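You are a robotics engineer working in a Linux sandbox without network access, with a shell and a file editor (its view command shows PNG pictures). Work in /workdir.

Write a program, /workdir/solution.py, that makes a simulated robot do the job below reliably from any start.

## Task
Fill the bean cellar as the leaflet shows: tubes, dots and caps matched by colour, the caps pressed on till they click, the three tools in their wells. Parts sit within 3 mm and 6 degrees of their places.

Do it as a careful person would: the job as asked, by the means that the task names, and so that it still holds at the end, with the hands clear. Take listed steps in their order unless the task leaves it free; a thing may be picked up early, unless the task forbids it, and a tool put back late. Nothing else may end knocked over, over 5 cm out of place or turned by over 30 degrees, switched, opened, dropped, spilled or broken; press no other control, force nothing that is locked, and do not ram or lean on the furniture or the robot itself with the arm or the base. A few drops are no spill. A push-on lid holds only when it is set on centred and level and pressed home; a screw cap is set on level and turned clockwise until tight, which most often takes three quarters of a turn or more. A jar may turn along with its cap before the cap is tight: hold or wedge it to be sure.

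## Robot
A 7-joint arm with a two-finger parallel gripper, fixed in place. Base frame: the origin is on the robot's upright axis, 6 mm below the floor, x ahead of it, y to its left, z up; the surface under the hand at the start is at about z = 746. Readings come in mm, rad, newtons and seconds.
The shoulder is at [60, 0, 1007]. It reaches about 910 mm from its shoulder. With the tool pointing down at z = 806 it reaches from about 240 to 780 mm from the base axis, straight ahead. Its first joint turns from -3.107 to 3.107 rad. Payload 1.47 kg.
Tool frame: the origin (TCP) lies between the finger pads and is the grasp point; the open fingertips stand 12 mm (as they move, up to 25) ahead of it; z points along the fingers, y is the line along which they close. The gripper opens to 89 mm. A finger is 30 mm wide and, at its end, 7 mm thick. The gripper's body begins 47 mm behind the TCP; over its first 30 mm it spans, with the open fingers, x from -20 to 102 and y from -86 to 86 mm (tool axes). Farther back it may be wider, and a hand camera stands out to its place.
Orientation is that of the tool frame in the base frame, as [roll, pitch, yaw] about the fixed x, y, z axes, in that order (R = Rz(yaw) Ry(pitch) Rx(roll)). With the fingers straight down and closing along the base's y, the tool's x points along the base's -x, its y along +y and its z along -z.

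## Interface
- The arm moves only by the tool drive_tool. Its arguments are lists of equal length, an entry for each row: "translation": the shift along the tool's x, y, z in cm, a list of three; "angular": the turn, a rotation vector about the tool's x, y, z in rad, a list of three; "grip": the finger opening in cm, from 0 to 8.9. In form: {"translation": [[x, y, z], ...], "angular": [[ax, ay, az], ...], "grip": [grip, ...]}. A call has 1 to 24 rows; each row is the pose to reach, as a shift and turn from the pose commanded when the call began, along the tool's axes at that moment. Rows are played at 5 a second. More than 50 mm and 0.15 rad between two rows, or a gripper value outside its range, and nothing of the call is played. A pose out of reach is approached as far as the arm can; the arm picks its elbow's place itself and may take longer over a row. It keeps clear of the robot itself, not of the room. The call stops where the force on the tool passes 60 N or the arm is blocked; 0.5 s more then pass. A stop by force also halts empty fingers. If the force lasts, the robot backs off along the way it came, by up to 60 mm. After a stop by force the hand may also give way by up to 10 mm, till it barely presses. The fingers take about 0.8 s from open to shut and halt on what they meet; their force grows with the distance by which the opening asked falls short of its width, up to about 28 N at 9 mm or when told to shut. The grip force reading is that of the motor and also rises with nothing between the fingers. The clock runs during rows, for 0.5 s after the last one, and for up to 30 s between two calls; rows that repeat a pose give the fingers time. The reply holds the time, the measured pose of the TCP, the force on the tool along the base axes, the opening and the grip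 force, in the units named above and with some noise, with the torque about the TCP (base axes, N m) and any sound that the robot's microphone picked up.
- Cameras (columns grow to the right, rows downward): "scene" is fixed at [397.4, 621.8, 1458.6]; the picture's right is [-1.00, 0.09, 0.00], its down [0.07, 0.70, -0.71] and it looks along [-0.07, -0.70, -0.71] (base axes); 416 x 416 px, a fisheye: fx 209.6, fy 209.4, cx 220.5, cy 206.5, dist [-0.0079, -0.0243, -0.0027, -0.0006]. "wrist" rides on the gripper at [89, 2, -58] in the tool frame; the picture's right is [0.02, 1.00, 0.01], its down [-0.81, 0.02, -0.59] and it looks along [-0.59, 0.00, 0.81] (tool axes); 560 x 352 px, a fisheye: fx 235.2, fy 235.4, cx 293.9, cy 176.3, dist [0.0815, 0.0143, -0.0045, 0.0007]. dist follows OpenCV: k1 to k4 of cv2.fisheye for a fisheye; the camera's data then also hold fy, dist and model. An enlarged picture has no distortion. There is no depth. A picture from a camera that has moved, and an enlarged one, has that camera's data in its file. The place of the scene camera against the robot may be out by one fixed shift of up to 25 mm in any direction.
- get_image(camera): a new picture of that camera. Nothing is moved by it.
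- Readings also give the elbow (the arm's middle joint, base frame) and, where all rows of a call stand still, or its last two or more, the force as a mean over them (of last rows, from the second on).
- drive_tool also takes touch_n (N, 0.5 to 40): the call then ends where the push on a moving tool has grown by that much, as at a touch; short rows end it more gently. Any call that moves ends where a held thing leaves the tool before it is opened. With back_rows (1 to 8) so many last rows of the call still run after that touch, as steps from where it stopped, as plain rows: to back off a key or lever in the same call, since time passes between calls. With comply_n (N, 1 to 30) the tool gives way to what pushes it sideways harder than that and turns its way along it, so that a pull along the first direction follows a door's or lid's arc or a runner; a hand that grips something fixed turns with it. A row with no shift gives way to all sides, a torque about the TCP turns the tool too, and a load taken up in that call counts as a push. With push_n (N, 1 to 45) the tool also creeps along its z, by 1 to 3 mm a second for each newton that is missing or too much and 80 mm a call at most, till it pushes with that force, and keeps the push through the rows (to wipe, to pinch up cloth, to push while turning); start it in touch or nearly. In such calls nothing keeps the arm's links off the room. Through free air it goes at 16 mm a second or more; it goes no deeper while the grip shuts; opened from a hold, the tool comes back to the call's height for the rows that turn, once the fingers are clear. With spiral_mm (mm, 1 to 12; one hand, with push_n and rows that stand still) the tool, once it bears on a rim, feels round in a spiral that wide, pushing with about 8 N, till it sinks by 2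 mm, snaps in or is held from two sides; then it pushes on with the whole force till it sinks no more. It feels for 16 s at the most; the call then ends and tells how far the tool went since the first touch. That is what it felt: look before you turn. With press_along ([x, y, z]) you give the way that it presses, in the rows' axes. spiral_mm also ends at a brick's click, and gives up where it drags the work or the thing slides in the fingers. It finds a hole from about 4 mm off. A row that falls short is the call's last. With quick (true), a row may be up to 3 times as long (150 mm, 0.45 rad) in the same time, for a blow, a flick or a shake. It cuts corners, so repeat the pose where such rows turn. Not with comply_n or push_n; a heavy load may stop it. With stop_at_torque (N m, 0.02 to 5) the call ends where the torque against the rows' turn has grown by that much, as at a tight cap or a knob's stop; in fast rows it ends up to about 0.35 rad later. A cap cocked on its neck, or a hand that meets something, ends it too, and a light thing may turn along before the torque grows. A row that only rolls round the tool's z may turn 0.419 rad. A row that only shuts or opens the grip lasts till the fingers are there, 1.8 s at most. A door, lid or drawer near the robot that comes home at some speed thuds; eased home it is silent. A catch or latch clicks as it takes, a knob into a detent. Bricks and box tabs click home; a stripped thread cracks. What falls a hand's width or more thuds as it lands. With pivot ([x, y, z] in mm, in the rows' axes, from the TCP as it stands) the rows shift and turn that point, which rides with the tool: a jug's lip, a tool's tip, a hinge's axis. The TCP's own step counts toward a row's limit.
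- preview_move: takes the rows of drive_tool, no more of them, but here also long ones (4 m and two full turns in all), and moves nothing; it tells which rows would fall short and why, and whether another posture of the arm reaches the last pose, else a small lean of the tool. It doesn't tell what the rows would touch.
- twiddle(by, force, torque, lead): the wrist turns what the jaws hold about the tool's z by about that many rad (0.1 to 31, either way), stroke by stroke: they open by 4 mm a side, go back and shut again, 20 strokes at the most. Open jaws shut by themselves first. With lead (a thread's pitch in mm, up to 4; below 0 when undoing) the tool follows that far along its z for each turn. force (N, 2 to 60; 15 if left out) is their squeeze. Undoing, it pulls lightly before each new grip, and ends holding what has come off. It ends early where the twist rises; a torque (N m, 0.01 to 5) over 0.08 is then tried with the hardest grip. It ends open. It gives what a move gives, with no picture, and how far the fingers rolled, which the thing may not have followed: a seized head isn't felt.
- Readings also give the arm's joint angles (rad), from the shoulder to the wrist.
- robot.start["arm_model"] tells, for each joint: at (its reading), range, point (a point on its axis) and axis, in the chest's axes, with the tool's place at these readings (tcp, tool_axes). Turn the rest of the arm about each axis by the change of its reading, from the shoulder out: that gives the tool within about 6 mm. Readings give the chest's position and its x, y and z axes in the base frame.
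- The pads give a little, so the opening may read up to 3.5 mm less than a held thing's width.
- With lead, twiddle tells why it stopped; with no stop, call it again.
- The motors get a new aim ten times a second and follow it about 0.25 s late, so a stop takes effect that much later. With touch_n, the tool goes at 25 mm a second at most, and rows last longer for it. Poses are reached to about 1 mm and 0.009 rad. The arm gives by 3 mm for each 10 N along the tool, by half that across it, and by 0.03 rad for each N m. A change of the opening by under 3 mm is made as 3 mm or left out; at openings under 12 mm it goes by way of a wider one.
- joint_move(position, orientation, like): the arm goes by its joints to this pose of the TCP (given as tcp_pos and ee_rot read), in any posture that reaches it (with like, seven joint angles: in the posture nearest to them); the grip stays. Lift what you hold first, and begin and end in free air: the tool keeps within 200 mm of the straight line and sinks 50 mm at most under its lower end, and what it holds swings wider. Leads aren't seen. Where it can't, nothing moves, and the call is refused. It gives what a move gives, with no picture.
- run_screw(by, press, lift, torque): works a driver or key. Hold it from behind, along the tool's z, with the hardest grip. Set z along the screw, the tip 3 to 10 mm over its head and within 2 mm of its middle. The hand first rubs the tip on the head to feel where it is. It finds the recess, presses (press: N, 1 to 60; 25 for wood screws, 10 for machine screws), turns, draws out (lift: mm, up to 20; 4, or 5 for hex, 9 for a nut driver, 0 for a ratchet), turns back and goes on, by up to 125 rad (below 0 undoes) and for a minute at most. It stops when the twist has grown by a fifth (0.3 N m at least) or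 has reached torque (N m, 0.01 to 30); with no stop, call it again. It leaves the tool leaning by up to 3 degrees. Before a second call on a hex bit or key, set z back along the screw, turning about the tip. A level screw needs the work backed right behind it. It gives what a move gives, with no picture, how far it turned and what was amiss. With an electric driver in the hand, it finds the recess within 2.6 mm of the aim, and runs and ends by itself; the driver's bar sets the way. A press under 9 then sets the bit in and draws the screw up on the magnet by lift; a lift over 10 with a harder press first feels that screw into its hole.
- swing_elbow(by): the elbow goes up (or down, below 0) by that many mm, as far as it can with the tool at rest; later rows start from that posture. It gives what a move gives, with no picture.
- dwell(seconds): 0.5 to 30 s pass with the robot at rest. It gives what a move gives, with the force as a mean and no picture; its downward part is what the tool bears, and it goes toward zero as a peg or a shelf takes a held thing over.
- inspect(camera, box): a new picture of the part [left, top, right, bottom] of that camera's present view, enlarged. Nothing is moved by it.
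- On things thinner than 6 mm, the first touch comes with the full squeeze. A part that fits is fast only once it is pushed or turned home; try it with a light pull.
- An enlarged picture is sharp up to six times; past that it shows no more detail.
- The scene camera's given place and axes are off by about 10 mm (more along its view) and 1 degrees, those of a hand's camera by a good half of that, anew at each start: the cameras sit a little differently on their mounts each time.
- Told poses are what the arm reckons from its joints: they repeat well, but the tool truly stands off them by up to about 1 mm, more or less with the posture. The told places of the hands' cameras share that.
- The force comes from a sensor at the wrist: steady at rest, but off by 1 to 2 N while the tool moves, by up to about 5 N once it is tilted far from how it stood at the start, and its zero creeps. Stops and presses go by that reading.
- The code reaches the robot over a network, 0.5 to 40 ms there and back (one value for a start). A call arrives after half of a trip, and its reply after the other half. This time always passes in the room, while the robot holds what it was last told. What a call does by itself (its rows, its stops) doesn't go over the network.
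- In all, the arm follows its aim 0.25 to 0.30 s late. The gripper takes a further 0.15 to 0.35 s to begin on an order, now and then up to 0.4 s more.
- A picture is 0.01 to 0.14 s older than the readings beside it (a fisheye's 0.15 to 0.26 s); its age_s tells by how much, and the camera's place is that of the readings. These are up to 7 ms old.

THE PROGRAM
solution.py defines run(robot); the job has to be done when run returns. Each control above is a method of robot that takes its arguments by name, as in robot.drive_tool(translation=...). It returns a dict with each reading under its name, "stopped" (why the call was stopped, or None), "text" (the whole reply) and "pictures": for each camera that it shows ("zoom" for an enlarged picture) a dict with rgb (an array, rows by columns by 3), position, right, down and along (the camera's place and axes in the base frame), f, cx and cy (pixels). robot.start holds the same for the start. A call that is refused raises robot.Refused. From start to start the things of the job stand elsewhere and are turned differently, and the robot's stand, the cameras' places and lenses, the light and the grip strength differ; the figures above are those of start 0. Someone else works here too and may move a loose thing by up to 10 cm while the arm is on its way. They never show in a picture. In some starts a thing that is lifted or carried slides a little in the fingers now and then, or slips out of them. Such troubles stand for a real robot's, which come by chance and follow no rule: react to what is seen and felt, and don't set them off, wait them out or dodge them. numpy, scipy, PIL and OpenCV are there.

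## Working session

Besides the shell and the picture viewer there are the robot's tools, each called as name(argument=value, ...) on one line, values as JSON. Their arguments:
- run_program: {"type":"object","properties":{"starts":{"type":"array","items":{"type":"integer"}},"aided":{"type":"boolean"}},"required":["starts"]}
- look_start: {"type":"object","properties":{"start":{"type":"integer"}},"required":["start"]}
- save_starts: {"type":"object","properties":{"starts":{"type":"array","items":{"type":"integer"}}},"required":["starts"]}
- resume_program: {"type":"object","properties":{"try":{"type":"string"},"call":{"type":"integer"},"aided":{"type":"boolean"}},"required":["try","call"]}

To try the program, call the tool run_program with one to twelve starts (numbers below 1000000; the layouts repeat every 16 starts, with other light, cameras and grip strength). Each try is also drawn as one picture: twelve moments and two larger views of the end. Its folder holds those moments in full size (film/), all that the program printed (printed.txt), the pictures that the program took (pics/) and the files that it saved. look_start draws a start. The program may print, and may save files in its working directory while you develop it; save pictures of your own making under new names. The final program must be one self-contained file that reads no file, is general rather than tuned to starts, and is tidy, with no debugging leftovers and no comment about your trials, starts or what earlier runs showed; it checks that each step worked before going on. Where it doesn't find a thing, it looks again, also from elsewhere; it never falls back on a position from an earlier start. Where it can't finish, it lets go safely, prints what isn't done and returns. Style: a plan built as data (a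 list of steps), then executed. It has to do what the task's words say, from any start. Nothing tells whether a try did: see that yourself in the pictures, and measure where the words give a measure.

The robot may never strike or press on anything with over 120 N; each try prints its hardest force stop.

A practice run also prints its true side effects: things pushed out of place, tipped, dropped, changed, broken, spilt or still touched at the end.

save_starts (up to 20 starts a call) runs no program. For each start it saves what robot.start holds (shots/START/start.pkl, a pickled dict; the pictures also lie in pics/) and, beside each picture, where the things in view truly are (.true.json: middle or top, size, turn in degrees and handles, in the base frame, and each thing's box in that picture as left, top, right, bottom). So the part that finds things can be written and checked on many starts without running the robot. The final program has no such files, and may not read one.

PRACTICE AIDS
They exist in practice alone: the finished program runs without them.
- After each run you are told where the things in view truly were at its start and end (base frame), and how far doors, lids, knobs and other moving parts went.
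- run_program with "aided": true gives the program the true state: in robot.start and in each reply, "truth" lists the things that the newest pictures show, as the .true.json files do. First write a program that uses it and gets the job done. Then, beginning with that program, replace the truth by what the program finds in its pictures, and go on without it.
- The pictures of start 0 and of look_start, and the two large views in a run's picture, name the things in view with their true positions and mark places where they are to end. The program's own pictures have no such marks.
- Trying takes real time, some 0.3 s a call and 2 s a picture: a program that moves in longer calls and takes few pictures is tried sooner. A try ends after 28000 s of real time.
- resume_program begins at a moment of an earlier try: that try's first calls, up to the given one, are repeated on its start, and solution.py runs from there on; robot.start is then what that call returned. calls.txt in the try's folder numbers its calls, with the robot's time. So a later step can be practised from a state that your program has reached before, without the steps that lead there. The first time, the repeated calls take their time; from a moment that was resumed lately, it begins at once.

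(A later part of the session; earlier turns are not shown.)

```bash
cd /workdir && ls -la . src dev && wc -l src/* && cat dev/mk.sh
```

```text
.:
total 128
drwxr-xr-x  9 agent agent  4096 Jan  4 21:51 .
drwxr-xr-x 22 root  root   4096 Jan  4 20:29 ..
drwxr-xr-x  2 agent agent  4096 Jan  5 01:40 __pycache__
drwxr-xr-x  2 agent agent  4096 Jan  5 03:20 dev
drwxr-xr-x  2 agent agent  4096 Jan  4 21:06 pics
drwxr-xr-x 54 agent agent  4096 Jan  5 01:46 runs
drwxr-xr-x 18 agent agent  4096 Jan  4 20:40 shots
-rw-r--r--  1 agent agent 91662 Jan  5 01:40 solution.py
drwxr-xr-x  2 agent agent  4096 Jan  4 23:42 src
drwxr-xr-x  3 agent agent  4096 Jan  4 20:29 start0

dev:
total 136752
drwxr-xr-x 2 agent agent      4096 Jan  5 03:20 .
drwxr-xr-x 9 agent agent      4096 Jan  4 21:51 ..
-rw-r--r-- 1 agent agent     81968 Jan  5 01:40 _cat.py
-rw-r--r-- 1 agent agent      4243 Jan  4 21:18 base0.py
-rw-r--r-- 1 agent agent       224 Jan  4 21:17 c14.npy
-rw-r--r-- 1 agent agent       918 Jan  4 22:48 capbias.py
-rw-r--r-- 1 agent agent      7846 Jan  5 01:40 dbg.py
-rw-r--r-- 1 agent agent      1848 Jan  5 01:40 drops.py
-rw-r--r-- 1 agent agent      1296 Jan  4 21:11 exp1.py
-rw-r--r-- 1 agent agent      1548 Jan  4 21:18 exp2.py
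-rw-r--r-- 1 agent agent      3494 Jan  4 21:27 exp3.py
-rw-r--r-- 1 agent agent      1136 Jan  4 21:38 exp4.py
-rw-r--r-- 1 agent agent 139759945 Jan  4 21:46 fits.pkl
-rw-r--r-- 1 agent agent      1777 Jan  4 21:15 geo1.py
-rw-r--r-- 1 agent agent      1776 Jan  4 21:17 geo2.py
-rw-r--r-- 1 agent agent      1764 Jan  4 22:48 geo3.py
-rw-r--r-- 1 agent agent      1228 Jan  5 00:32 geo4.py
-rw-r--r-- 1 agent agent       636 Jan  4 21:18 leaf.py
-rw-r--r-- 1 agent agent       538 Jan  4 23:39 leaf2.py
-rw-r--r-- 1 agent agent       888 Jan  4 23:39 leaf3.py
-rw-r--r-- 1 agent agent       329 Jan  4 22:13 leafrun.py
-rw-r--r-- 1 agent agent      1050 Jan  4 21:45 lib.py
-rwxr-xr-x 1 agent agent       183 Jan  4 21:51 mk.sh
-rw-r--r-- 1 agent agent       780 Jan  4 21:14 mos.py
-rw-r--r-- 1 agent agent       971 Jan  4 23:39 scanlib.py
-rw-r--r-- 1 agent agent      1201 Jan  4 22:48 showfit.py
-rw-r--r-- 1 agent agent      1558 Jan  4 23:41 stations.py
-rw-r--r-- 1 agent agent       692 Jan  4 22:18 sub.py
-rw-r--r-- 1 agent agent      1412 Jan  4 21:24 t1.py
-rw-r--r-- 1 agent agent       865 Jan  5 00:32 t10.py
-rw-r--r-- 1 agent agent      2472 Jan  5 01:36 t11.py
-rw-r--r-- 1 agent agent       848 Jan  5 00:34 t12.py
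-rw-r--r-- 1 agent agent      1663 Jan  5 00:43 t13.py
-rw-r--r-- 1 agent agent      1243 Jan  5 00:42 t14.py
-rw-r--r-- 1 agent agent       811 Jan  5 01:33 t15.py
-rw-r--r-- 1 agent agent       352 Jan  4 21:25 t2.py
-rw-r--r-- 1 agent agent       867 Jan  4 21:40 t3.py
-rw-r--r-- 1 agent agent      1274 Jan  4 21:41 t4.py
-rw-r--r-- 1 agent agent      1421 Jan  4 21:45 t5.py
-rw-r--r-- 1 agent agent      2097 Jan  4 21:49 t6.py
-rw-r--r-- 1 agent agent      1178 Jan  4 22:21 t7.py
-rw-r--r-- 1 agent agent      1200 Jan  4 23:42 t8.py
-rw-r--r-- 1 agent agent       805 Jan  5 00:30 t9.py
-rwxr-xr-x 1 agent agent       362 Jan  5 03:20 tm.sh
-rwxr-xr-x 1 agent agent       121 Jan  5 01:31 tr.sh

src:
total 108
drwxr-xr-x 2 agent agent  4096 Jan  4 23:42 .
drwxr-xr-x 9 agent agent  4096 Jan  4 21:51 ..
-rw-r--r-- 1 agent agent  2489 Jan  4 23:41 a_geometry.py
-rw-r--r-- 1 agent agent  3865 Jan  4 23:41 b_view.py
-rw-r--r-- 1 agent agent  1800 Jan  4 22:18 bw_hand.py
-rw-r--r-- 1 agent agent  6077 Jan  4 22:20 c_block.py
-rw-r--r-- 1 agent agent  8002 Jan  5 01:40 d_shapes.py
-rw-r--r-- 1 agent agent  7277 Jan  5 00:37 e_match.py
-rw-r--r-- 1 agent agent  2043 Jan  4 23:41 ex_leaflet.py
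-rw-r--r-- 1 agent agent  5151 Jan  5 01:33 f_fit.py
-rw-r--r-- 1 agent agent  8444 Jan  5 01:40 g_arm.py
-rw-r--r-- 1 agent agent  4542 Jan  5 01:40 h_grasp.py
-rw-r--r-- 1 agent agent 15962 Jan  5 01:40 i_scene.py
-rw-r--r-- 1 agent agent 16316 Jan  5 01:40 j_job.py
   87 src/a_geometry.py
   81 src/b_view.py
   41 src/bw_hand.py
  129 src/c_block.py
  163 src/d_shapes.py
  153 src/e_match.py
   43 src/ex_leaflet.py
  102 src/f_fit.py
  169 src/g_arm.py
   95 src/h_grasp.py
  315 src/i_scene.py
  335 src/j_job.py
 1713 total
#!/bin/bash
cd /workdir
if [ "$1" = final ]; then cat src/*.py > solution.py; else cat src/*.py dev/dbg.py $1 > solution.py; fi
python3 -m py_compile solution.py && wc -l solution.py
```

```bash
cd /workdir && cat src/a_geometry* src/b_view* src/bw_hand* src/c_block*
```

```text
"""Fill the bean cellar: six tubes, six caps and three tools, in the leaflet's order.

The hand camera is calibrated on the holes of the block, the parts are found in a
survey of the table, and each part is measured again just before it is taken, while
it is held and after it is set down.  Lengths are in mm, angles in rad, forces in N.
"""
import collections
import functools
import itertools
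import re
from dataclasses import dataclass, field, replace

import cv2
import numpy as np
from scipy import ndimage
from scipy.optimize import least_squares, linear_sum_assignment
from scipy.spatial.distance import cdist
from scipy.spatial.transform import Rotation

# ---------------------------------------------------------------- geometry

SHOULDER = np.array([60.0, 0.0, 1007.0])
UP = np.array([0.0, 0.0, 1.0])
ROUGH_TABLE_Z = 746.0


def wrap(angle):
    return (angle + np.pi) % (2 * np.pi) - np.pi


def unit(vector):
    return vector / np.maximum(np.linalg.norm(vector, axis=-1, keepdims=True), 1e-12)


def heading(angle):
    return np.stack([np.cos(angle), np.sin(angle), np.zeros_like(angle)], -1)


def azimuth(point):
    return np.arctan2(point[1] - SHOULDER[1], point[0] - SHOULDER[0])


def radius(point):
    return np.hypot(point[0] - SHOULDER[0], point[1] - SHOULDER[1])


def polar(angle, distance, z):
    return at_height(SHOULDER + distance * heading(angle), z)


def at_height(point, z):
    return np.array([point[0], point[1], z])


def turn(rotvec):
    return Rotation.from_rotvec(rotvec).as_matrix()


def angle_between(a, b):
    return np.arctan2(np.linalg.norm(np.cross(a, b)), a @ b)


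def swing(a, b):
    """The least rotation that takes direction a to direction b."""
    return turn(unit(np.cross(a, b)) * angle_between(a, b))


def tool_axes(yaw, tilt=0.0):
    """Fingers down and the camera on the side of yaw; tilt swings the fingers to that side."""
    return Rotation.from_euler("xyz", [np.pi, -tilt, yaw]).as_matrix()


def lattice(*ticks):
    return np.stack(np.meshgrid(*ticks, indexing="ij"), -1).reshape(-1, len(ticks)).astype(float)


def ramp(value, low, high):
    return np.clip((value - low) / (high - low), 0, 1).astype(np.float32)


def peaks(score, spacing, count, floor):
    """(row, column) of the highest local maxima of a map."""
    rows, cols = np.nonzero((score == ndimage.maximum_filter(score, spacing)) & (score > floor))
    order = np.argsort(-score[rows, cols])[:count]
    return list(zip(rows[order], cols[order]))


# ---------------------------------------------------------------- pictures


class View:
    """A picture with its camera; fix is the camera's shift and turn against its told place."""

    def __init__(self, picture, fix=np.zeros(6)):
        self.picture, self.fix = picture, fix
        self.rgb = picture["rgb"]
        told = np.array([picture["right"], picture["down"], picture["along"]], float).T
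        self.eye = np.asarray(picture["position"], float) + told @ fix[:3]
        self.axes = told @ turn(fix[3:])
        self.focal = np.array([picture["f"], picture.get("fy", picture["f"])])
        self.middle = np.array([picture["cx"], picture["cy"]])
        self.size = np.array(self.rgb.shape[1::-1])

    def project(self, points):
        local = (np.asarray(points) - self.eye) @ self.axes
        if "dist" in self.picture:
            off_axis = np.hypot(local[..., 0], local[..., 1]) + 1e-9
            theta = np.minimum(np.arctan2(off_axis, local[..., 2]), 1.6)
            gain = theta * np.polyval([*self.picture["dist"][::-1], 1.0], theta ** 2) / off_axis
        else:
            gain = 1.0 / np.maximum(local[..., 2], 1.0)
        return self.middle + self.focal * local[..., :2] * gain[..., None]

    def shows(self, pixels):
        """Whether pixels lie in the picture and are not covered by something known."""
        inside = np.all((pixels > 1) & (pixels < self.size - 2), -1)
        if "covered" in self.picture:
            inside &= sample(self.picture["covered"], pixels) == 0
        return inside

    def cover(self, clouds):
        """A mask of the pixels that convex things, given as clouds of points, cover."""
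        mask = np.zeros(self.rgb.shape[:2], np.uint8)
        for cloud in clouds:
            pixels = np.clip(self.project(cloud), -5000, 5000)
            cv2.fillConvexPoly(mask, cv2.convexHull(np.rint(pixels).astype(np.int32)), 255)
        return mask

    def without(self, clouds):
        """The same view, with what these things cover left out."""
        return View({**self.picture, "covered": self.picture.get("covered", 0) | self.cover(clouds)}, self.fix)


def sight_lines(eye, points):
    """For each point, places on the first stretch of its way to the eye."""
    return points[:, None] + unit(eye - points)[:, None] * np.geomspace(1.0, 130.0, 40)[:, None]


def sample(image, pixels):
    """Bilinear values of an image at an array of (column, row) places."""
    flat = np.clip(pixels, -1e4, 1e4).reshape(-1, 2).astype(np.float32)
    grid = np.pad(flat, ((0, -len(flat) % 512), (0, 0))).reshape(-1, 512, 2)
    values = cv2.remap(image, grid, None, cv2.INTER_LINEAR, borderMode=cv2.BORDER_REPLICATE)
    values = values.reshape(-1, *image.shape[2:])[:len(flat)]
    return values.reshape(*pixels.shape[:-1], *image.shape[2:])


def edge_profiles(view, points, outward, span):
    """Colours along lines of +-span mm across the picture of an outline.

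    Returns the outline's pixels, the lines' pixel step per mm, the offsets and the colours.
    """
    pixels = view.project(points)
    normal = unit(view.project(points + 0.1 * outward) - pixels)
    step = normal * (view.focal[0] / np.linalg.norm(points - view.eye, axis=1))[:, None]
    offsets = np.linspace(-span, span, 61)
    lines = pixels[:, None] + step[:, None] * offsets[None, :, None]
    return pixels, step, offsets, sample(view.rgb.astype(np.float32), lines)


def crest(strength, offsets):
    """Offset and height of the highest crest in each row, to a fraction of a sample."""
    best = strength[:, 1:-1].argmax(1) + 1
    left, top, right = (strength[np.arange(len(best)), best + k] for k in (-1, 0, 1))
    shift = np.clip(0.5 * (right - left) / np.maximum(2 * top - left - right, 1e-9), -1, 1)
    return offsets[best] + shift * (offsets[1] - offsets[0]), np.where((top >= left) & (top >= right), top, 0)


# ---------------------------------------------------------------- the hand's bulk


def fingertip_reach(opening):
    """How far the fingertips stand ahead of the TCP; they swing on 55 mm links."""
    return np.sqrt(55.0 ** 2 - (opening / 2 - 9.0) ** 2) - 30.0


def hand_boxes(opening):
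    """Boxes (low corner, high corner; tool axes) that hold the fingers, the body and the camera."""
    tip, pad = fingertip_reach(opening), opening / 2
    finger = [((-15, pad, tip - 20), (15, pad + 8, tip)),
              ((-16, pad, tip - 42), (16, pad + 15, tip - 20)),
              ((-20, pad, tip - 60), (20, pad + 28, tip - 42)),
              ((-20, pad, -110), (20, pad + 45, tip - 60))]
    mirrored = [((x0, -y1, z0), (x1, -y0, z1)) for (x0, y0, z0), (x1, y1, z1) in finger]
    body = [((-22, -60, -77), (22, 60, -47)), ((-65, -65, -260), (45, 65, -77)),
            ((68, -32, -115), (114, 32, -44))]
    return np.array(finger + mirrored + body, float)


def box_corners(boxes):
    return np.array([list(itertools.product(*box.T)) for box in boxes])


def box_distance(points, boxes):
    """Each point's distance from the nearest box, below 0 inside it."""
    outside = np.maximum(boxes[:, 0] - points[..., None, :], points[..., None, :] - boxes[:, 1])
    return (np.linalg.norm(np.maximum(outside, 0), axis=-1) + np.minimum(outside.max(-1), 0)).min(-1)


def fingers_hide(view, points):
    """Whether a finger stands between the points and the camera."""
    position, axes, opening = view.picture["hand"]
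    eye = (view.eye - position) @ axes
    ways = (points - view.eye) @ axes + 1e-9
    cuts = (hand_boxes(opening + 1.5)[:8] - eye) / ways[:, None, None]
    enter, leave = cuts.min(2).max(2), cuts.max(2).min(2)
    return np.any((enter < leave) & (enter > 0) & (enter < 1), 1)


# ---------------------------------------------------------------- the block

# Drawing of the block's top at scale 1, as (x, y, radius); the scale is measured.
BLOCK_SIZE = np.array([280.0, 115.0, 40.0])
HOLES = np.array([[-112.5 + 45 * i, 28.0, 15.6] for i in range(6)])
WELLS = np.array([[-85.0, -30.0, 10.1], [0.0, -30.0, 11.5], [85.0, -30.0, 7.5]])
DOTS = np.array([[x, 3.0, 5.0] for x in HOLES[:, 0]])
MARKS = np.vstack([HOLES, WELLS, DOTS])
OPENINGS = tuple(range(9))
DOT_MARKS = tuple(range(9, 15))


@dataclass(frozen=True)
class Block:
    top: np.ndarray
    yaw: float
    scale: float

    def point(self, drawn):
        drawn = self.scale * np.asarray(drawn, float)
        return self.top + drawn[..., :1] * heading(self.yaw) + drawn[..., 1:2] * heading(self.yaw + np.pi / 2)

    def rim(self):
        return self.point(BLOCK_SIZE[:2] / 2 * list(itertools.product((-1, -0.5, 0, 0.5, 1), (-1, 1))))

    def circles(self, marks, count=40):
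        """Points on the edges of the given marks, with the edges' tangents."""
        ring = heading(self.yaw + np.arange(count) * 2 * np.pi / count)
        drawn = MARKS[list(marks)]
        points = self.point(drawn)[:, None] + self.scale * drawn[:, 2, None, None] * ring
        return points.reshape(-1, 3), np.tile(np.cross(UP, ring), (len(drawn), 1))

    def changed(self, by):
        return Block(self.top + by[:3], self.yaw + by[3] / 100, self.scale + by[4] / 100)

    def hides(self, eye, points, margin):
        """Whether the block, grown by a margin, stands between the points and the eye."""
        middle = self.top - self.scale * BLOCK_SIZE[2] / 2 * UP
        local = (sight_lines(eye, points) - middle) @ turn(self.yaw * UP)
        return np.any(np.all(np.abs(local) < self.scale * BLOCK_SIZE / 2 + margin, 2), 1)

    @property
    def table_z(self):
        return self.top[2] - self.scale * BLOCK_SIZE[2]


def darkness(shade, size):
    """How much darker a disc of this radius (cells) is than its surroundings, on every side."""
    contrast = []
    for way in heading(np.arange(12) * np.pi / 6)[:, :2]:
        outer, inner = (np.roll(shade, tuple(np.rint(way * r).astype(int)), (0, 1))
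                        for r in (1.15 * size + 1.2, 0.75 * size - 0.8))
        contrast.append(np.minimum(outer - inner, 0.8))
    return cv2.GaussianBlur(np.sort(contrast, 0)[:6].mean(0), (0, 0), 1.0)


def spot_block(view, centre, reach, cell=2.0):
    """The best match of the block's pattern of holes within reach of a point, or None."""
    ticks = np.arange(-reach, reach, cell)
    grid = centre + np.stack([*np.meshgrid(ticks, ticks), np.zeros((len(ticks),) * 2)], -1)
    pixels = view.project(grid)
    shade = np.log(sample(cv2.GaussianBlur(view.rgb.max(2).astype(np.float32), (0, 0), 0.7), pixels) + 8)
    maps = {size: darkness(shade, size / cell) * view.shows(pixels) for size in set(MARKS[:9, 2])}
    spots = [grid[p] for p in peaks(maps[HOLES[0, 2]], 11, 20, 0.15)]
    best, best_score = None, 3.0
    for a, b in itertools.permutations(spots, 2):
        for first, last in itertools.combinations(range(6), 2):
            scale = np.linalg.norm(b - a) / (HOLES[last, 0] - HOLES[first, 0])
            if last - first < 3 or not 0.82 < scale < 1.18:
                continue
            block = Block(np.zeros(3), np.arctan2(*(b - a)[1::-1]), scale)
            block = replace(block, top=a - block.point(HOLES[first]))
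            cells = (block.point(MARKS[:9]) - grid[0, 0])[:, :2] / cell
            match = np.array([sample(maps[size], at[None])[0] for size, at in zip(MARKS[:9, 2], cells)])
            score = np.maximum(match, 0).sum()
            if score > best_score and np.sum(match[:6] > 0.15) >= 5 and np.sum(match[6:] > 0.1) >= 2:
                best, best_score = block, score
    return best


@dataclass
class Edges:
    """Edge points found in a view for the points of an outline."""
    pixels: np.ndarray
    normals: np.ndarray
    good: np.ndarray

    def misfit(self, view, points):
        return np.sum((view.project(points) - self.pixels) * self.normals, 1)[self.good]


def block_edges(view, block, marks, span):
    points, tangents = block.circles(marks)
    outward = unit(np.cross(tangents, view.eye - points))
    pixels, step, offsets, colours = edge_profiles(view, points, outward, span)
    slope = ndimage.gaussian_filter1d(colours, max(1.0, 7.0 / span), axis=1, order=1)
    is_opening = np.repeat(np.isin(marks, OPENINGS), len(points) // len(marks))
    strength = np.where(is_opening[:, None], slope.sum(2), np.abs(slope).sum(2))
    offset, height = crest(strength, offsets)
    found = pixels + step * offset[:, None]
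    along = unit(view.project(points + 0.1 * tangents) - pixels)
    return Edges(found, along[:, ::-1] * (1, -1), view.shows(found) & (height > 0.3 * span))


def fit_block(view, block, marks, free, spans):
    """Fit the free ones of (x, y, z, yaw, scale); also gives the edges and the share that agrees."""
    basis = np.eye(5)[list(free)]
    for span in spans:
        edges = block_edges(view, block, marks, span)
        if edges.good.sum() < 40:
            return block, edges, 0.0
        fit = least_squares(lambda x: edges.misfit(view, block.changed(x @ basis).circles(marks)[0]),
                            np.zeros(len(basis)), loss="cauchy", f_scale=0.4 * span)
        block = block.changed(fit.x @ basis)
    pixels_per_mm = view.focal[0] / np.linalg.norm(block.top - view.eye)
    return block, edges, np.mean(np.abs(fit.fun) < 0.5 * pixels_per_mm)


def calibrate(sightings, block):
    """The camera's fix and the block that best explain hole edges seen from many sides."""
    def misfit(x):
        points = block.changed(x[6:]).circles(OPENINGS)[0]
        fix = x[:6] * (1, 1, 1, 0.002, 0.002, 0.002)
        return np.concatenate([e.misfit(View(p, fix), points) for p, e in sightings] + [0.15 * x[:6]])

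    fit = least_squares(misfit, np.zeros(11), loss="soft_l1", f_scale=0.5)
    return fit.x[:6] * (1, 1, 1, 0.002, 0.002, 0.002), block.changed(fit.x[6:]), np.median(np.abs(fit.fun))
```

```bash
cd /workdir && cat src/d_shapes* src/e_match* src/ex_leaflet* src/f_fit*
```

```text
# ---------------------------------------------------------------- the parts


@dataclass(frozen=True)
class Shape:
    """A round part at scale 1; heights count from its foot."""
    name: str
    profile: tuple      # (height, radius) from foot to top
    rings: tuple        # (height, radius) of the edges that run round it
    sides: tuple        # spans of height over which its flanks show
    paints: tuple       # (height, radius, look) of telling spots
    grip_from: float    # height that the fingertips reach down to
    grip_at: float      # height at which the pads bear
    grip_lying: tuple   # such heights for when it lies on its side, the best first
    lying_slope: float = 0.0
    max_lean: float = 2.2  # more for a part that can come to rest on its head
    tinted: tuple = ()  # (height, radius) of spots that have the part's own colour
    shaded: tuple = ()  # heights of some light spots and, last, of a black one

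    @property
    def height(self):
        return self.profile[-1][0]

    @property
    def width(self):
        return 2 * max(r for _, r in self.profile)

    def radius_at(self, height):
        return np.interp(height, *zip(*self.profile), left=-1, right=-1)


TUBE = Shape("tube", ((0, 15.0), (88, 15.0)),
             rings=((0, 14.0), (40, 15.2), (64, 15.2), (87.7, 15.0), (88.2, 13.55)), sides=((3, 86),),
             paints=((52, 15, "vivid"), (76, 0, "dark")), grip_from=54, grip_at=71,
             grip_lying=(60, 71, 82, 48, 32, 18, 6), tinted=((43, 15), (61, 15)))
CAP = Shape("cap", ((0, 17.9), (12, 17.9), (16.5, 16.25), (18, 0.1)),
            rings=((0.2, 17.9), (0, 15.6), (16.45, 16.22)), sides=((1, 12),),
            paints=((17, 10, "vivid"), (17, -10, "vivid")), grip_from=2.5, grip_at=8, grip_lying=(8,),
            max_lean=np.pi, tinted=((9, 8), (9, -8)))
FUNNEL = Shape("funnel", ((0, 9.5), (28, 9.5), (50, 25.0), (60, 25.0)),
               rings=((0, 9.5), (50, 25.0), (60, 25.0), (60.1, 24.2)), sides=((2, 27), (51, 59)),
               paints=((60, 10, "grey"), (60, -14, "grey")), grip_from=36, grip_at=55, grip_lying=(55, 12),
               lying_slope=0.3, max_lean=np.pi)
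MISTER = Shape("mister", ((0, 10.0), (1.5, 11.0), (50, 11.0), (52.5, 9.0), (52.6, 7.5), (64, 7.5), (64.1, 5.4),
                          (73, 5.4), (74, 4.9)),
               rings=((1.5, 11.0), (50, 11.0), (64, 7.45), (74, 4.7)), sides=((3, 48), (65, 73)),
               paints=((32, 6, "pale"), (69, 0, "dark")), grip_from=34, grip_at=42,
               grip_lying=(42, 30, 18, 6), shaded=(20, 42, 58, 69))
BRUSH = Shape("brush", ((0, 6.95), (50, 6.95), (50.1, 7.4), (62, 7.4), (62.1, 7.05), (77, 10.0), (84, 9.9)),
              rings=((0, 6.95), (50, 7.4), (62, 7.3), (84, 9.6)), sides=((2, 49), (51, 61), (64, 76), (78, 83)),
              paints=((80, 0, "dark"), (72, 3, "dark"), (45, 3, "warm")), grip_from=46, grip_at=80,
              grip_lying=(50, 80, 36, 20, 6), shaded=(20, 34, 44, 68))


@dataclass(frozen=True, eq=False)
class Body:
    """A shape at a place; foot and axis may also hold many trial places."""
    shape: Shape
    scale: float
    foot: np.ndarray
    axis: np.ndarray = field(default_factory=UP.copy)
    hue: float = None

    def at(self, height):
        return self.foot + self.scale * height * self.axis

    @property
    def middle(self):
        return self.at(self.shape.height / 2)

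    @property
    def lean(self):
        return angle_between(self.axis, UP)

    @property
    def frame(self):
        return swing(UP, unit(self.axis + 1e-6))

    @property
    def bottom(self):
        return self.skin()[:, 2].min()

    @property
    def top(self):
        return self.skin()[:, 2].max()

    def upright(self):
        return replace(self, foot=self.middle - self.scale * self.shape.height / 2 * UP, axis=UP)

    def variants(self):
        """The places that are easily taken for this one: end for end, and quite upright."""
        pivot = np.mean([height for height, _ in self.shape.tinted] or self.shape.height / 2)
        bodies = [self, replace(self, foot=self.at(2 * pivot), axis=-self.axis)]
        bodies += [body.upright() for body in bodies if 0.02 < body.lean < 0.3]
        return [body for body in bodies if body.lean <= self.shape.max_lean]

    def resting(self, ground, axis):
        """With its middle over points on the ground, and touching that ground."""
        level = np.hypot(axis[0], axis[1])
        lift = max(size * level - height * axis[2] for height, size in self.shape.profile)
        shift = self.scale * at_height(-self.shape.height / 2 * axis, lift)
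        return replace(self, foot=ground + shift, axis=axis)

    def moved(self, axes, shift):
        return replace(self, foot=self.foot @ axes.T + shift, axis=self.axis @ axes.T)

    def pick(self, index):
        return replace(self, foot=self.foot[index], axis=np.broadcast_to(self.axis, self.foot.shape)[index])

    def skin(self):
        """Points all over the surface."""
        heights = np.linspace(0, self.shape.height, 2 + int(self.shape.height / 9))
        ring = heading(np.arange(16) * np.pi / 8) @ self.frame.T
        radii = np.maximum(self.shape.radius_at(heights), self.shape.radius_at(heights - 4))
        return (self.at(heights[:, None, None]) + self.scale * radii[:, None, None] * ring).reshape(-1, 3)

    def hides(self, eye, points, margin):
        """Whether the body, grown by a margin, stands between the points and the eye."""
        local = (sight_lines(eye, points) - self.foot) / self.scale
        height = local @ self.axis
        off_axis = np.sqrt(np.maximum(np.sum(local ** 2, -1) - height ** 2, 0))
        solid = self.shape.radius_at(np.clip(height, 0, self.shape.height)) + margin
        return np.any((off_axis < solid) & (height > -margin) & (height < self.shape.height + margin), 1)

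    def facing(self, eye):
        """Per place: foot, axis, the ways towards and past the eye, and the eye's distance and height."""
        foot = np.atleast_2d(self.foot)[:, None]
        axis = np.broadcast_to(self.axis, foot[:, 0].shape)[:, None]
        height = np.sum((eye - foot) * axis, -1, keepdims=True)
        across = eye - foot - height * axis
        distance = np.linalg.norm(across, axis=-1, keepdims=True) + 1e-6
        return foot, axis, across / distance, np.cross(axis, across / distance), distance, height

    def outline(self, eye, spacing):
        """Points and tangents of the edges, per place, about spacing mm apart."""
        height, size, angle, side, slope = outline_table(self.shape, spacing)
        foot, axis, towards, past, distance, eye_height = self.facing(eye)
        height, size = self.scale * height, self.scale * size
        grazing = np.arccos(np.clip((size + slope * (eye_height - height)) / distance, -1, 1))
        angle = np.where(side == 0, angle, side * grazing)
        out = np.cos(angle) * towards + np.sin(angle) * past
        return foot + height * axis + size * out, np.where(side == 0, np.cross(axis, out), axis + slope * out)

    def paint_points(self, eye, height, size):
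        foot, axis, towards, past, _, _ = self.facing(eye)
        angle = np.array([-0.6, 0.0, 0.6])[:, None]
        return foot + self.scale * (height * axis + size * (np.cos(angle) * towards + np.sin(angle) * past))


@functools.lru_cache(maxsize=None)
def outline_table(shape, spacing):
    """Columns of height, radius, angle, flank (-1, 1, or 0 on a ring) and slope for an outline."""
    rows = []
    for height, size in shape.rings:
        count = max(8, int(2 * np.pi * size / spacing))
        rows += [(height, size, 2 * np.pi * i / count, 0, 0) for i in range(count)]
    for low, high in shape.sides:
        slope = (shape.radius_at(high) - shape.radius_at(low)) / (high - low)
        for height in np.linspace(low, high, max(2, int((high - low) / (1.5 * spacing)))):
            rows += [(height, shape.radius_at(height), 0, side, slope) for side in (-1, 1)]
    return np.array(rows).T[..., None]


# ---------------------------------------------------------------- finding parts

COLOURS = ("red", "orange", "yellow", "green", "blue", "purple")
COLOUR_WHEEL = (-3, 21, 46, 122, 218, 269, 357, 381)  # their angles, and once more round to orange


def hue_and_saturation(colours):
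    """Hues count from 0 to 6 here, one for each step from a colour to the next."""
    converted = cv2.cvtColor(colours.astype(np.float32), cv2.COLOR_RGB2HSV)
    return np.interp(converted[..., 0], COLOUR_WHEEL, range(8)), converted[..., 1]


def hue_gap(a, b):
    return np.abs((a - b + 3) % 6 - 3)


def hue_of(sightings):
    """The prevailing hue at points in views."""
    colours = []
    for view, points in sightings:
        pixels = view.project(points)
        colours += list(sample(view.rgb.astype(np.float32), pixels)[view.shows(pixels)])
    if not colours:
        return np.nan
    (hue,), (saturation,) = hue_and_saturation(np.array([colours]))
    return hue[np.argmin(np.minimum(hue_gap(hue[:, None], hue), 0.8) @ saturation ** 2)]


def colour_names(hues):
    """Give each hue a different one of the colour names."""
    gaps = np.nan_to_num(hue_gap(np.array(hues)[:, None], np.arange(6)), nan=1.5)
    return [COLOURS[column] for column in linear_sum_assignment(np.minimum(gaps, 1.5) ** 2)[1]]


def edge_field(view, blur):
    """The edges' direction at each pixel, as a doubled angle whose length nears 1 on a clear edge."""
    smooth = cv2.GaussianBlur(np.sqrt(view.rgb.astype(np.float32)), (0, 0), blur)
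    dx, dy = (blur * cv2.Sobel(smooth, cv2.CV_32F, *order, scale=1 / 8) for order in ((1, 0), (0, 1)))
    xx, yy, xy = (dx * dx).sum(2), (dy * dy).sum(2), (dx * dy).sum(2)
    return np.dstack([xx - yy, 2 * xy]) / (xx + yy + 0.08)[..., None]


def agreement(found, normals):
    """How well the edges found face the way of the normals: from 1, to -1 at right angles."""
    x, y = normals[..., 0], normals[..., 1]
    return found[..., 0] * (x * x - y * y) + found[..., 1] * 2 * x * y


def paint_maps(view):
    """For each look that a spot can have, how well each pixel of a wide view has it (0 to 1)."""
    colour = cv2.GaussianBlur(view.rgb.astype(np.float32), (0, 0), 0.8) + 4
    around = cv2.medianBlur(np.ascontiguousarray(view.rgb), 71).astype(np.float32) + 4
    value = colour.max(2)
    saturation = 1 - colour.min(2) / value
    unlike = np.linalg.norm(unit(colour) - unit(around), axis=2)
    grey = ramp(saturation, 0.45, 0.25)
    return {"dark": ramp(value / around.max(2), 0.9, 0.6),
            "vivid": ramp(saturation, 0.2, 0.45) * ramp(unlike, 0.02, 0.12) * ramp(value, 25, 50),
            "grey": grey * ramp(unlike, 0.03, 0.12),
            "pale": grey * ramp(colour.min(2) / around.min(2), 0.7, 1.1),
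            "warm": ramp(1 - colour[..., 2] / colour[..., 0], 0.25, 0.5)}


def paint_score(view, maps, trials):
    """Per trial place: how well its telling spots match, and whether the view shows them."""
    score, shown = 1.0, True
    for height, size, look in trials.shape.paints:
        pixels = view.project(trials.paint_points(view.eye, height, size))
        score = score * sample(maps[look], pixels).mean(1)
        shown = shown & view.shows(pixels).all(1)
    return score ** (1 / len(trials.shape.paints)), shown


def tint_score(view, trials):
    """Per trial place: how well the part's own colour shows where it should (0 to 1)."""
    if trials.hue is None:
        return np.ones(len(np.atleast_2d(trials.foot)))
    points = np.concatenate([trials.paint_points(view.eye, *spot) for spot in trials.shape.tinted], 1)
    pixels = view.project(points)
    hue, saturation = hue_and_saturation(sample(view.rgb, pixels))
    match, shown = ramp(hue_gap(hue, trials.hue), 0.75, 0.45) * ramp(saturation, 0.1, 0.25), view.shows(pixels)
    return ramp((np.sum(match * shown, 1) + 0.2) / (shown.sum(1) + 0.3), 0.0, 0.8)


def outline_score(view, edges, trials, spacing=6.0):
    """Per trial place: how well the picture's edges follow the outline (up to 1)."""
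    points, tangents = trials.outline(view.eye, spacing)
    *_, distance, height = trials.facing(view.eye)
    _, firsts, groups = np.unique(np.rint(np.arctan2(height, distance).ravel() / 0.1),
                                  return_index=True, return_inverse=True)
    seen = ~np.array([trials.pick(i).hides(view.eye, points[i], -0.3) for i in firsts])[groups]
    pixels = view.project(points)
    agree = -agreement(sample(edges, pixels), unit(view.project(points + 0.2 * tangents) - pixels))
    shown = seen & view.shows(pixels)
    return np.sum(agree * shown, 1) / np.maximum(shown.sum(1), 0.5 * seen.sum(1) + 1)


class Survey:
    """Several wide views of the table, searched together; known things are left out of them."""

    def __init__(self, views, known=()):
        self.layers = []
        for view in views:
            free = view.cover([body.skin() for body in known]) == 0
            maps = {look: free * values for look, values in paint_maps(view).items()}
            self.layers.append((view, maps, edge_field(view, 1.2)))

    def score(self, trials, outlines):
        total, weight = 0.0, 0.5
        for view, maps, edges in self.layers:
            score, shown = paint_score(view, maps, trials)
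            score = score * tint_score(view, trials)
            if outlines:
                score = score * outline_score(view, edges, trials)
            nearness = shown * np.minimum(1.0, (450 / np.linalg.norm(trials.foot - view.eye, axis=1)) ** 4)
            total, weight = total + score * nearness, weight + nearness
        return total / weight

    def search(self, trials, count):
        """The best-matching distinct places among the trials, as (score, body)."""
        likely = trials.pick(np.argsort(-self.score(trials, False))[:len(trials.foot) // 15 + 1])
        scores = self.score(likely, True)
        found = []
        while len(found) < count and scores.max() > 0:
            found.append((scores.max(), likely.pick(scores.argmax())))
            scores[np.linalg.norm((likely.middle - found[-1][1].middle)[:, :2], axis=1) < 26] = 0
        return found

    def polish(self, body, free):
        """Slide the body, or move it every way if it is free, till it matches best; gives (score, body)."""
        ticks = np.array([0, -1, 1])
        nudges = lattice(ticks, ticks, *((ticks, 3 * ticks, 3 * ticks) if free else ([0], [0], [0])))
        for size in (3, 3, 3, 1.5, 1.5, 0.8):
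            trials = nudged(body, body.frame, size * nudges)
            scores = self.score(trials, True)
            body = trials.pick(scores.argmax())
        return scores.max(), body

    def hue(self, body):
        height, size, _ = body.shape.paints[0]
        return hue_of([(view, body.paint_points(view.eye, height, size)[0]) for view, _, _ in self.layers])


def best_distinct(scored, count, apart):
    """The best of (score, body) pairs, leaving out those with both ends near a better one's."""
    kept = []
    for score, body in sorted(scored, key=lambda entry: -entry[0]):
        ends = np.array([[0], [body.shape.height]])
        if all(np.linalg.norm(body.at(ends) - other.at(ends), axis=1).max() > apart for _, other in kept):
            kept.append((score, body))
    return kept[:count]


# ---------------------------------------------------------------- the leaflet

LEAFLET_WIDTH, LEAFLET_HEIGHT, LEAFLET_LEAN = 420.0, 300.0, 0.52


@dataclass(frozen=True)
class Leaflet:
    """The leaflet leans back from its foot; the hand has to keep off it, and the search off its drawings."""
    foot: np.ndarray
    back: np.ndarray

    def skin(self):
        rising = np.sin(LEAFLET_LEAN) * self.back + np.cos(LEAFLET_LEAN) * UP
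        spots = lattice(np.linspace(-0.52, 0.52, 30) * LEAFLET_WIDTH, np.linspace(0, LEAFLET_HEIGHT, 20))
        return self.foot - 5 * self.back + spots @ [np.cross(UP, self.back), rising]

    def covers(self, points):
        local = points - self.foot
        return (local @ self.back > 0) & (np.abs(local @ np.cross(UP, self.back)) < LEAFLET_WIDTH / 2)


def find_leaflet(views, block, cell=4.0):
    """Its foot is the long straight edge beyond the block at which the table gives way to white."""
    ticks = np.arange(-600, 600, cell)
    centre = polar(azimuth(block.top), radius(block.top) + 200, block.table_z)
    square = lattice(ticks, ticks, [0]).reshape(len(ticks), len(ticks), 3)
    total, count = 0.0, 1e-6
    for view in views:
        pixels = view.project(centre + square)
        shown = view.shows(pixels)
        total, count = total + shown * np.log(sample(view.rgb, pixels).min(2) + 30.0), count + shown
    paleness = np.where(count > 1, total / count, 0).astype(np.float32)
    found = []
    for angle in azimuth(block.top) + np.arange(-1.1, 1.1, 0.02):
        grid = square[60:-60] @ turn(angle * UP).T
        turned = sample(paleness, (grid[..., 1::-1] - ticks[0]) / cell)
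        edge = ramp(turned[2:] - turned[:-2], 0.05, 0.4) * (turned[:-2] > 3.5)
        score = ndimage.uniform_filter1d(edge, int(LEAFLET_WIDTH / cell), axis=1, mode="constant")
        found.append((score.max(), Leaflet(centre + grid[1:-1].reshape(-1, 3)[score.argmax()], heading(angle))))
    score, leaflet = max(found, key=lambda entry: entry[0])
    return leaflet if score > 0.4 else None


# ---------------------------------------------------------------- measuring parts


def nudged(body, frame, by):
    """The body shifted by[:3] along the frame's axes and leant by[3:] (degrees) about its x and y."""
    by = np.asarray(by, float)
    axis = Rotation.from_rotvec(np.radians(by[..., 3:]) @ frame[:, :2].T).apply(body.axis)
    pivot = body.at(body.shape.grip_at) + by[..., :3] @ frame.T
    return replace(body, foot=pivot - body.scale * body.shape.grip_at * axis, axis=axis)


def body_edges(view, body, others, span):
    """Edges near the body's outline; also the number of outline points that should show."""
    points, tangents = (part[0] for part in body.outline(view.eye, 1.2))
    outward = unit(np.cross(tangents, view.eye - points))
    pixels, step, offsets, colours = edge_profiles(view, points, outward, span)
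    slope = ndimage.gaussian_filter1d(np.sqrt(colours), 4.5 / span, axis=1, order=1) * 30 / span
    offset, height = crest(np.linalg.norm(slope, axis=2) * np.exp(-(offsets / span) ** 2), offsets)
    seen = np.all((pixels > 3) & (pixels < view.size - 4), 1)
    seen &= ~body.hides(view.eye, points, -0.25) & ~fingers_hide(view, points)
    for other in others:
        seen &= ~other.hides(view.eye, points, 1.0)
    along = unit(view.project(points + 0.1 * tangents) - pixels)
    return Edges(pixels + step * offset[:, None], along[:, ::-1] * (1, -1), seen & (height > 0.7)), seen.sum()


def shade_score(view, trials):
    """Per trial place: how much darker the black spot is than the lightest (0 to 1; 1 if seen end on)."""
    values = []
    for height in trials.shape.shaded:
        pixels = view.project(trials.paint_points(view.eye, height, trials.shape.radius_at(height)))
        values.append(sample(view.rgb, pixels).max(2).mean(1) + 3)
    side_on = np.linalg.norm(np.cross(trials.axis, unit(view.eye - trials.middle)), axis=-1)
    return np.maximum(ramp(np.max(values, 0) / values[-1], 1.2, 2.0), ramp(side_on, 0.45, 0.35))


def colour_weight(view, trials):
    return 0.4 + 0.6 * (shade_score if trials.shape.shaded else tint_score)(view, trials)


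def refine(view, body, frame, spread, start, others=()):
    """Fit a nudge of the body to the edges, each number kept near 0 within its spread.

    Returns the fitted body and its match: the share of its outline that lies on an edge.
    """
    by = np.asarray(start, float)
    pixels_per_mm = view.focal[0] / np.linalg.norm(body.middle - view.eye)
    for span in (2.0, 1.2, 0.7):
        edges, expected = body_edges(view, nudged(body, frame, by), others, span)
        if edges.good.sum() < 20:
            return nudged(body, frame, by), 0.0

        def misfit(x):
            return edges.misfit(view, nudged(body, frame, x).outline(view.eye, 1.2)[0][0]) / pixels_per_mm

        def cost(x):
            error = misfit(x) / (0.2 * span)
            return np.concatenate([0.35 * np.sign(error) * np.sqrt(np.log1p(error ** 2)), x / spread])

        by = least_squares(cost, by, method="lm", diff_step=1e-4, max_nfev=90).x
    fitted = nudged(body, frame, by)
    found = unit(sample(edge_field(view, 0.35 * pixels_per_mm), edges.pixels))
    on_edge = (np.abs(misfit(by)) < 0.3) & (agreement(found, edges.normals)[edges.good] > 0.75)
    return fitted, on_edge.sum() / max(expected, 60) * colour_weight(view, fitted)[0]


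def measure(view, body, frame, nudges, spread, others=()):
    """Try the nudges on the body, refine the best few and return the best fit with its share."""
    pixels_per_mm = view.focal[0] / np.linalg.norm(body.middle - view.eye)
    outline = body.outline(view.eye, 6.0)[0][0]
    outline = outline[~body.hides(view.eye, outline, -0.3)]
    view = view.without([other.skin() for other in others
                         if isinstance(other, Body) and other.hides(view.eye, outline, 0.0).any()])
    trials = nudged(body, frame, nudges)
    scores = outline_score(view, edge_field(view, 0.6 * pixels_per_mm), trials, 3.5) * colour_weight(view, trials)
    fits = []
    for _ in range(4):
        start = nudges[scores.argmax()]
        scores[np.abs(nudges - start).max(1) < 2.5] = -1
        fits.append(refine(view, body, frame, spread, start + 1e-2, others))
    return max(fits, key=lambda fit: fit[1])


def locate(view, guess, others):
    """Measure a part that is within a few mm of the guess, and upright if the guess is."""
    if guess.lean < 0.02:
        ticks = np.arange(-6, 6.1, 1.5)
        nudges, lean = lattice(ticks, ticks, (-4, 0, 4), [0], [0]), 0.3
    else:
        ticks = np.arange(-4.5, 4.6, 1.5)
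        nudges, lean = lattice(ticks, ticks, ticks, (-5, 0, 5), (-5, 0, 5)), 10
    return measure(view, guess, guess.frame, nudges, np.array([10, 10, 10, lean, lean]), others)


def settle(view, body, level, others):
    """Measure the body again, given that it rests at this height."""
    body = body.upright() if body.lean < 0.05 else body
    sight = body.middle - view.eye
    guess = replace(body, foot=body.foot + sight * (level - body.bottom) / min(sight[2], -50))
    return refine(view, guess, np.eye(3), np.array([10, 10, 0.05, 0.1, 0.1]), np.full(5, 0.01), others)
```

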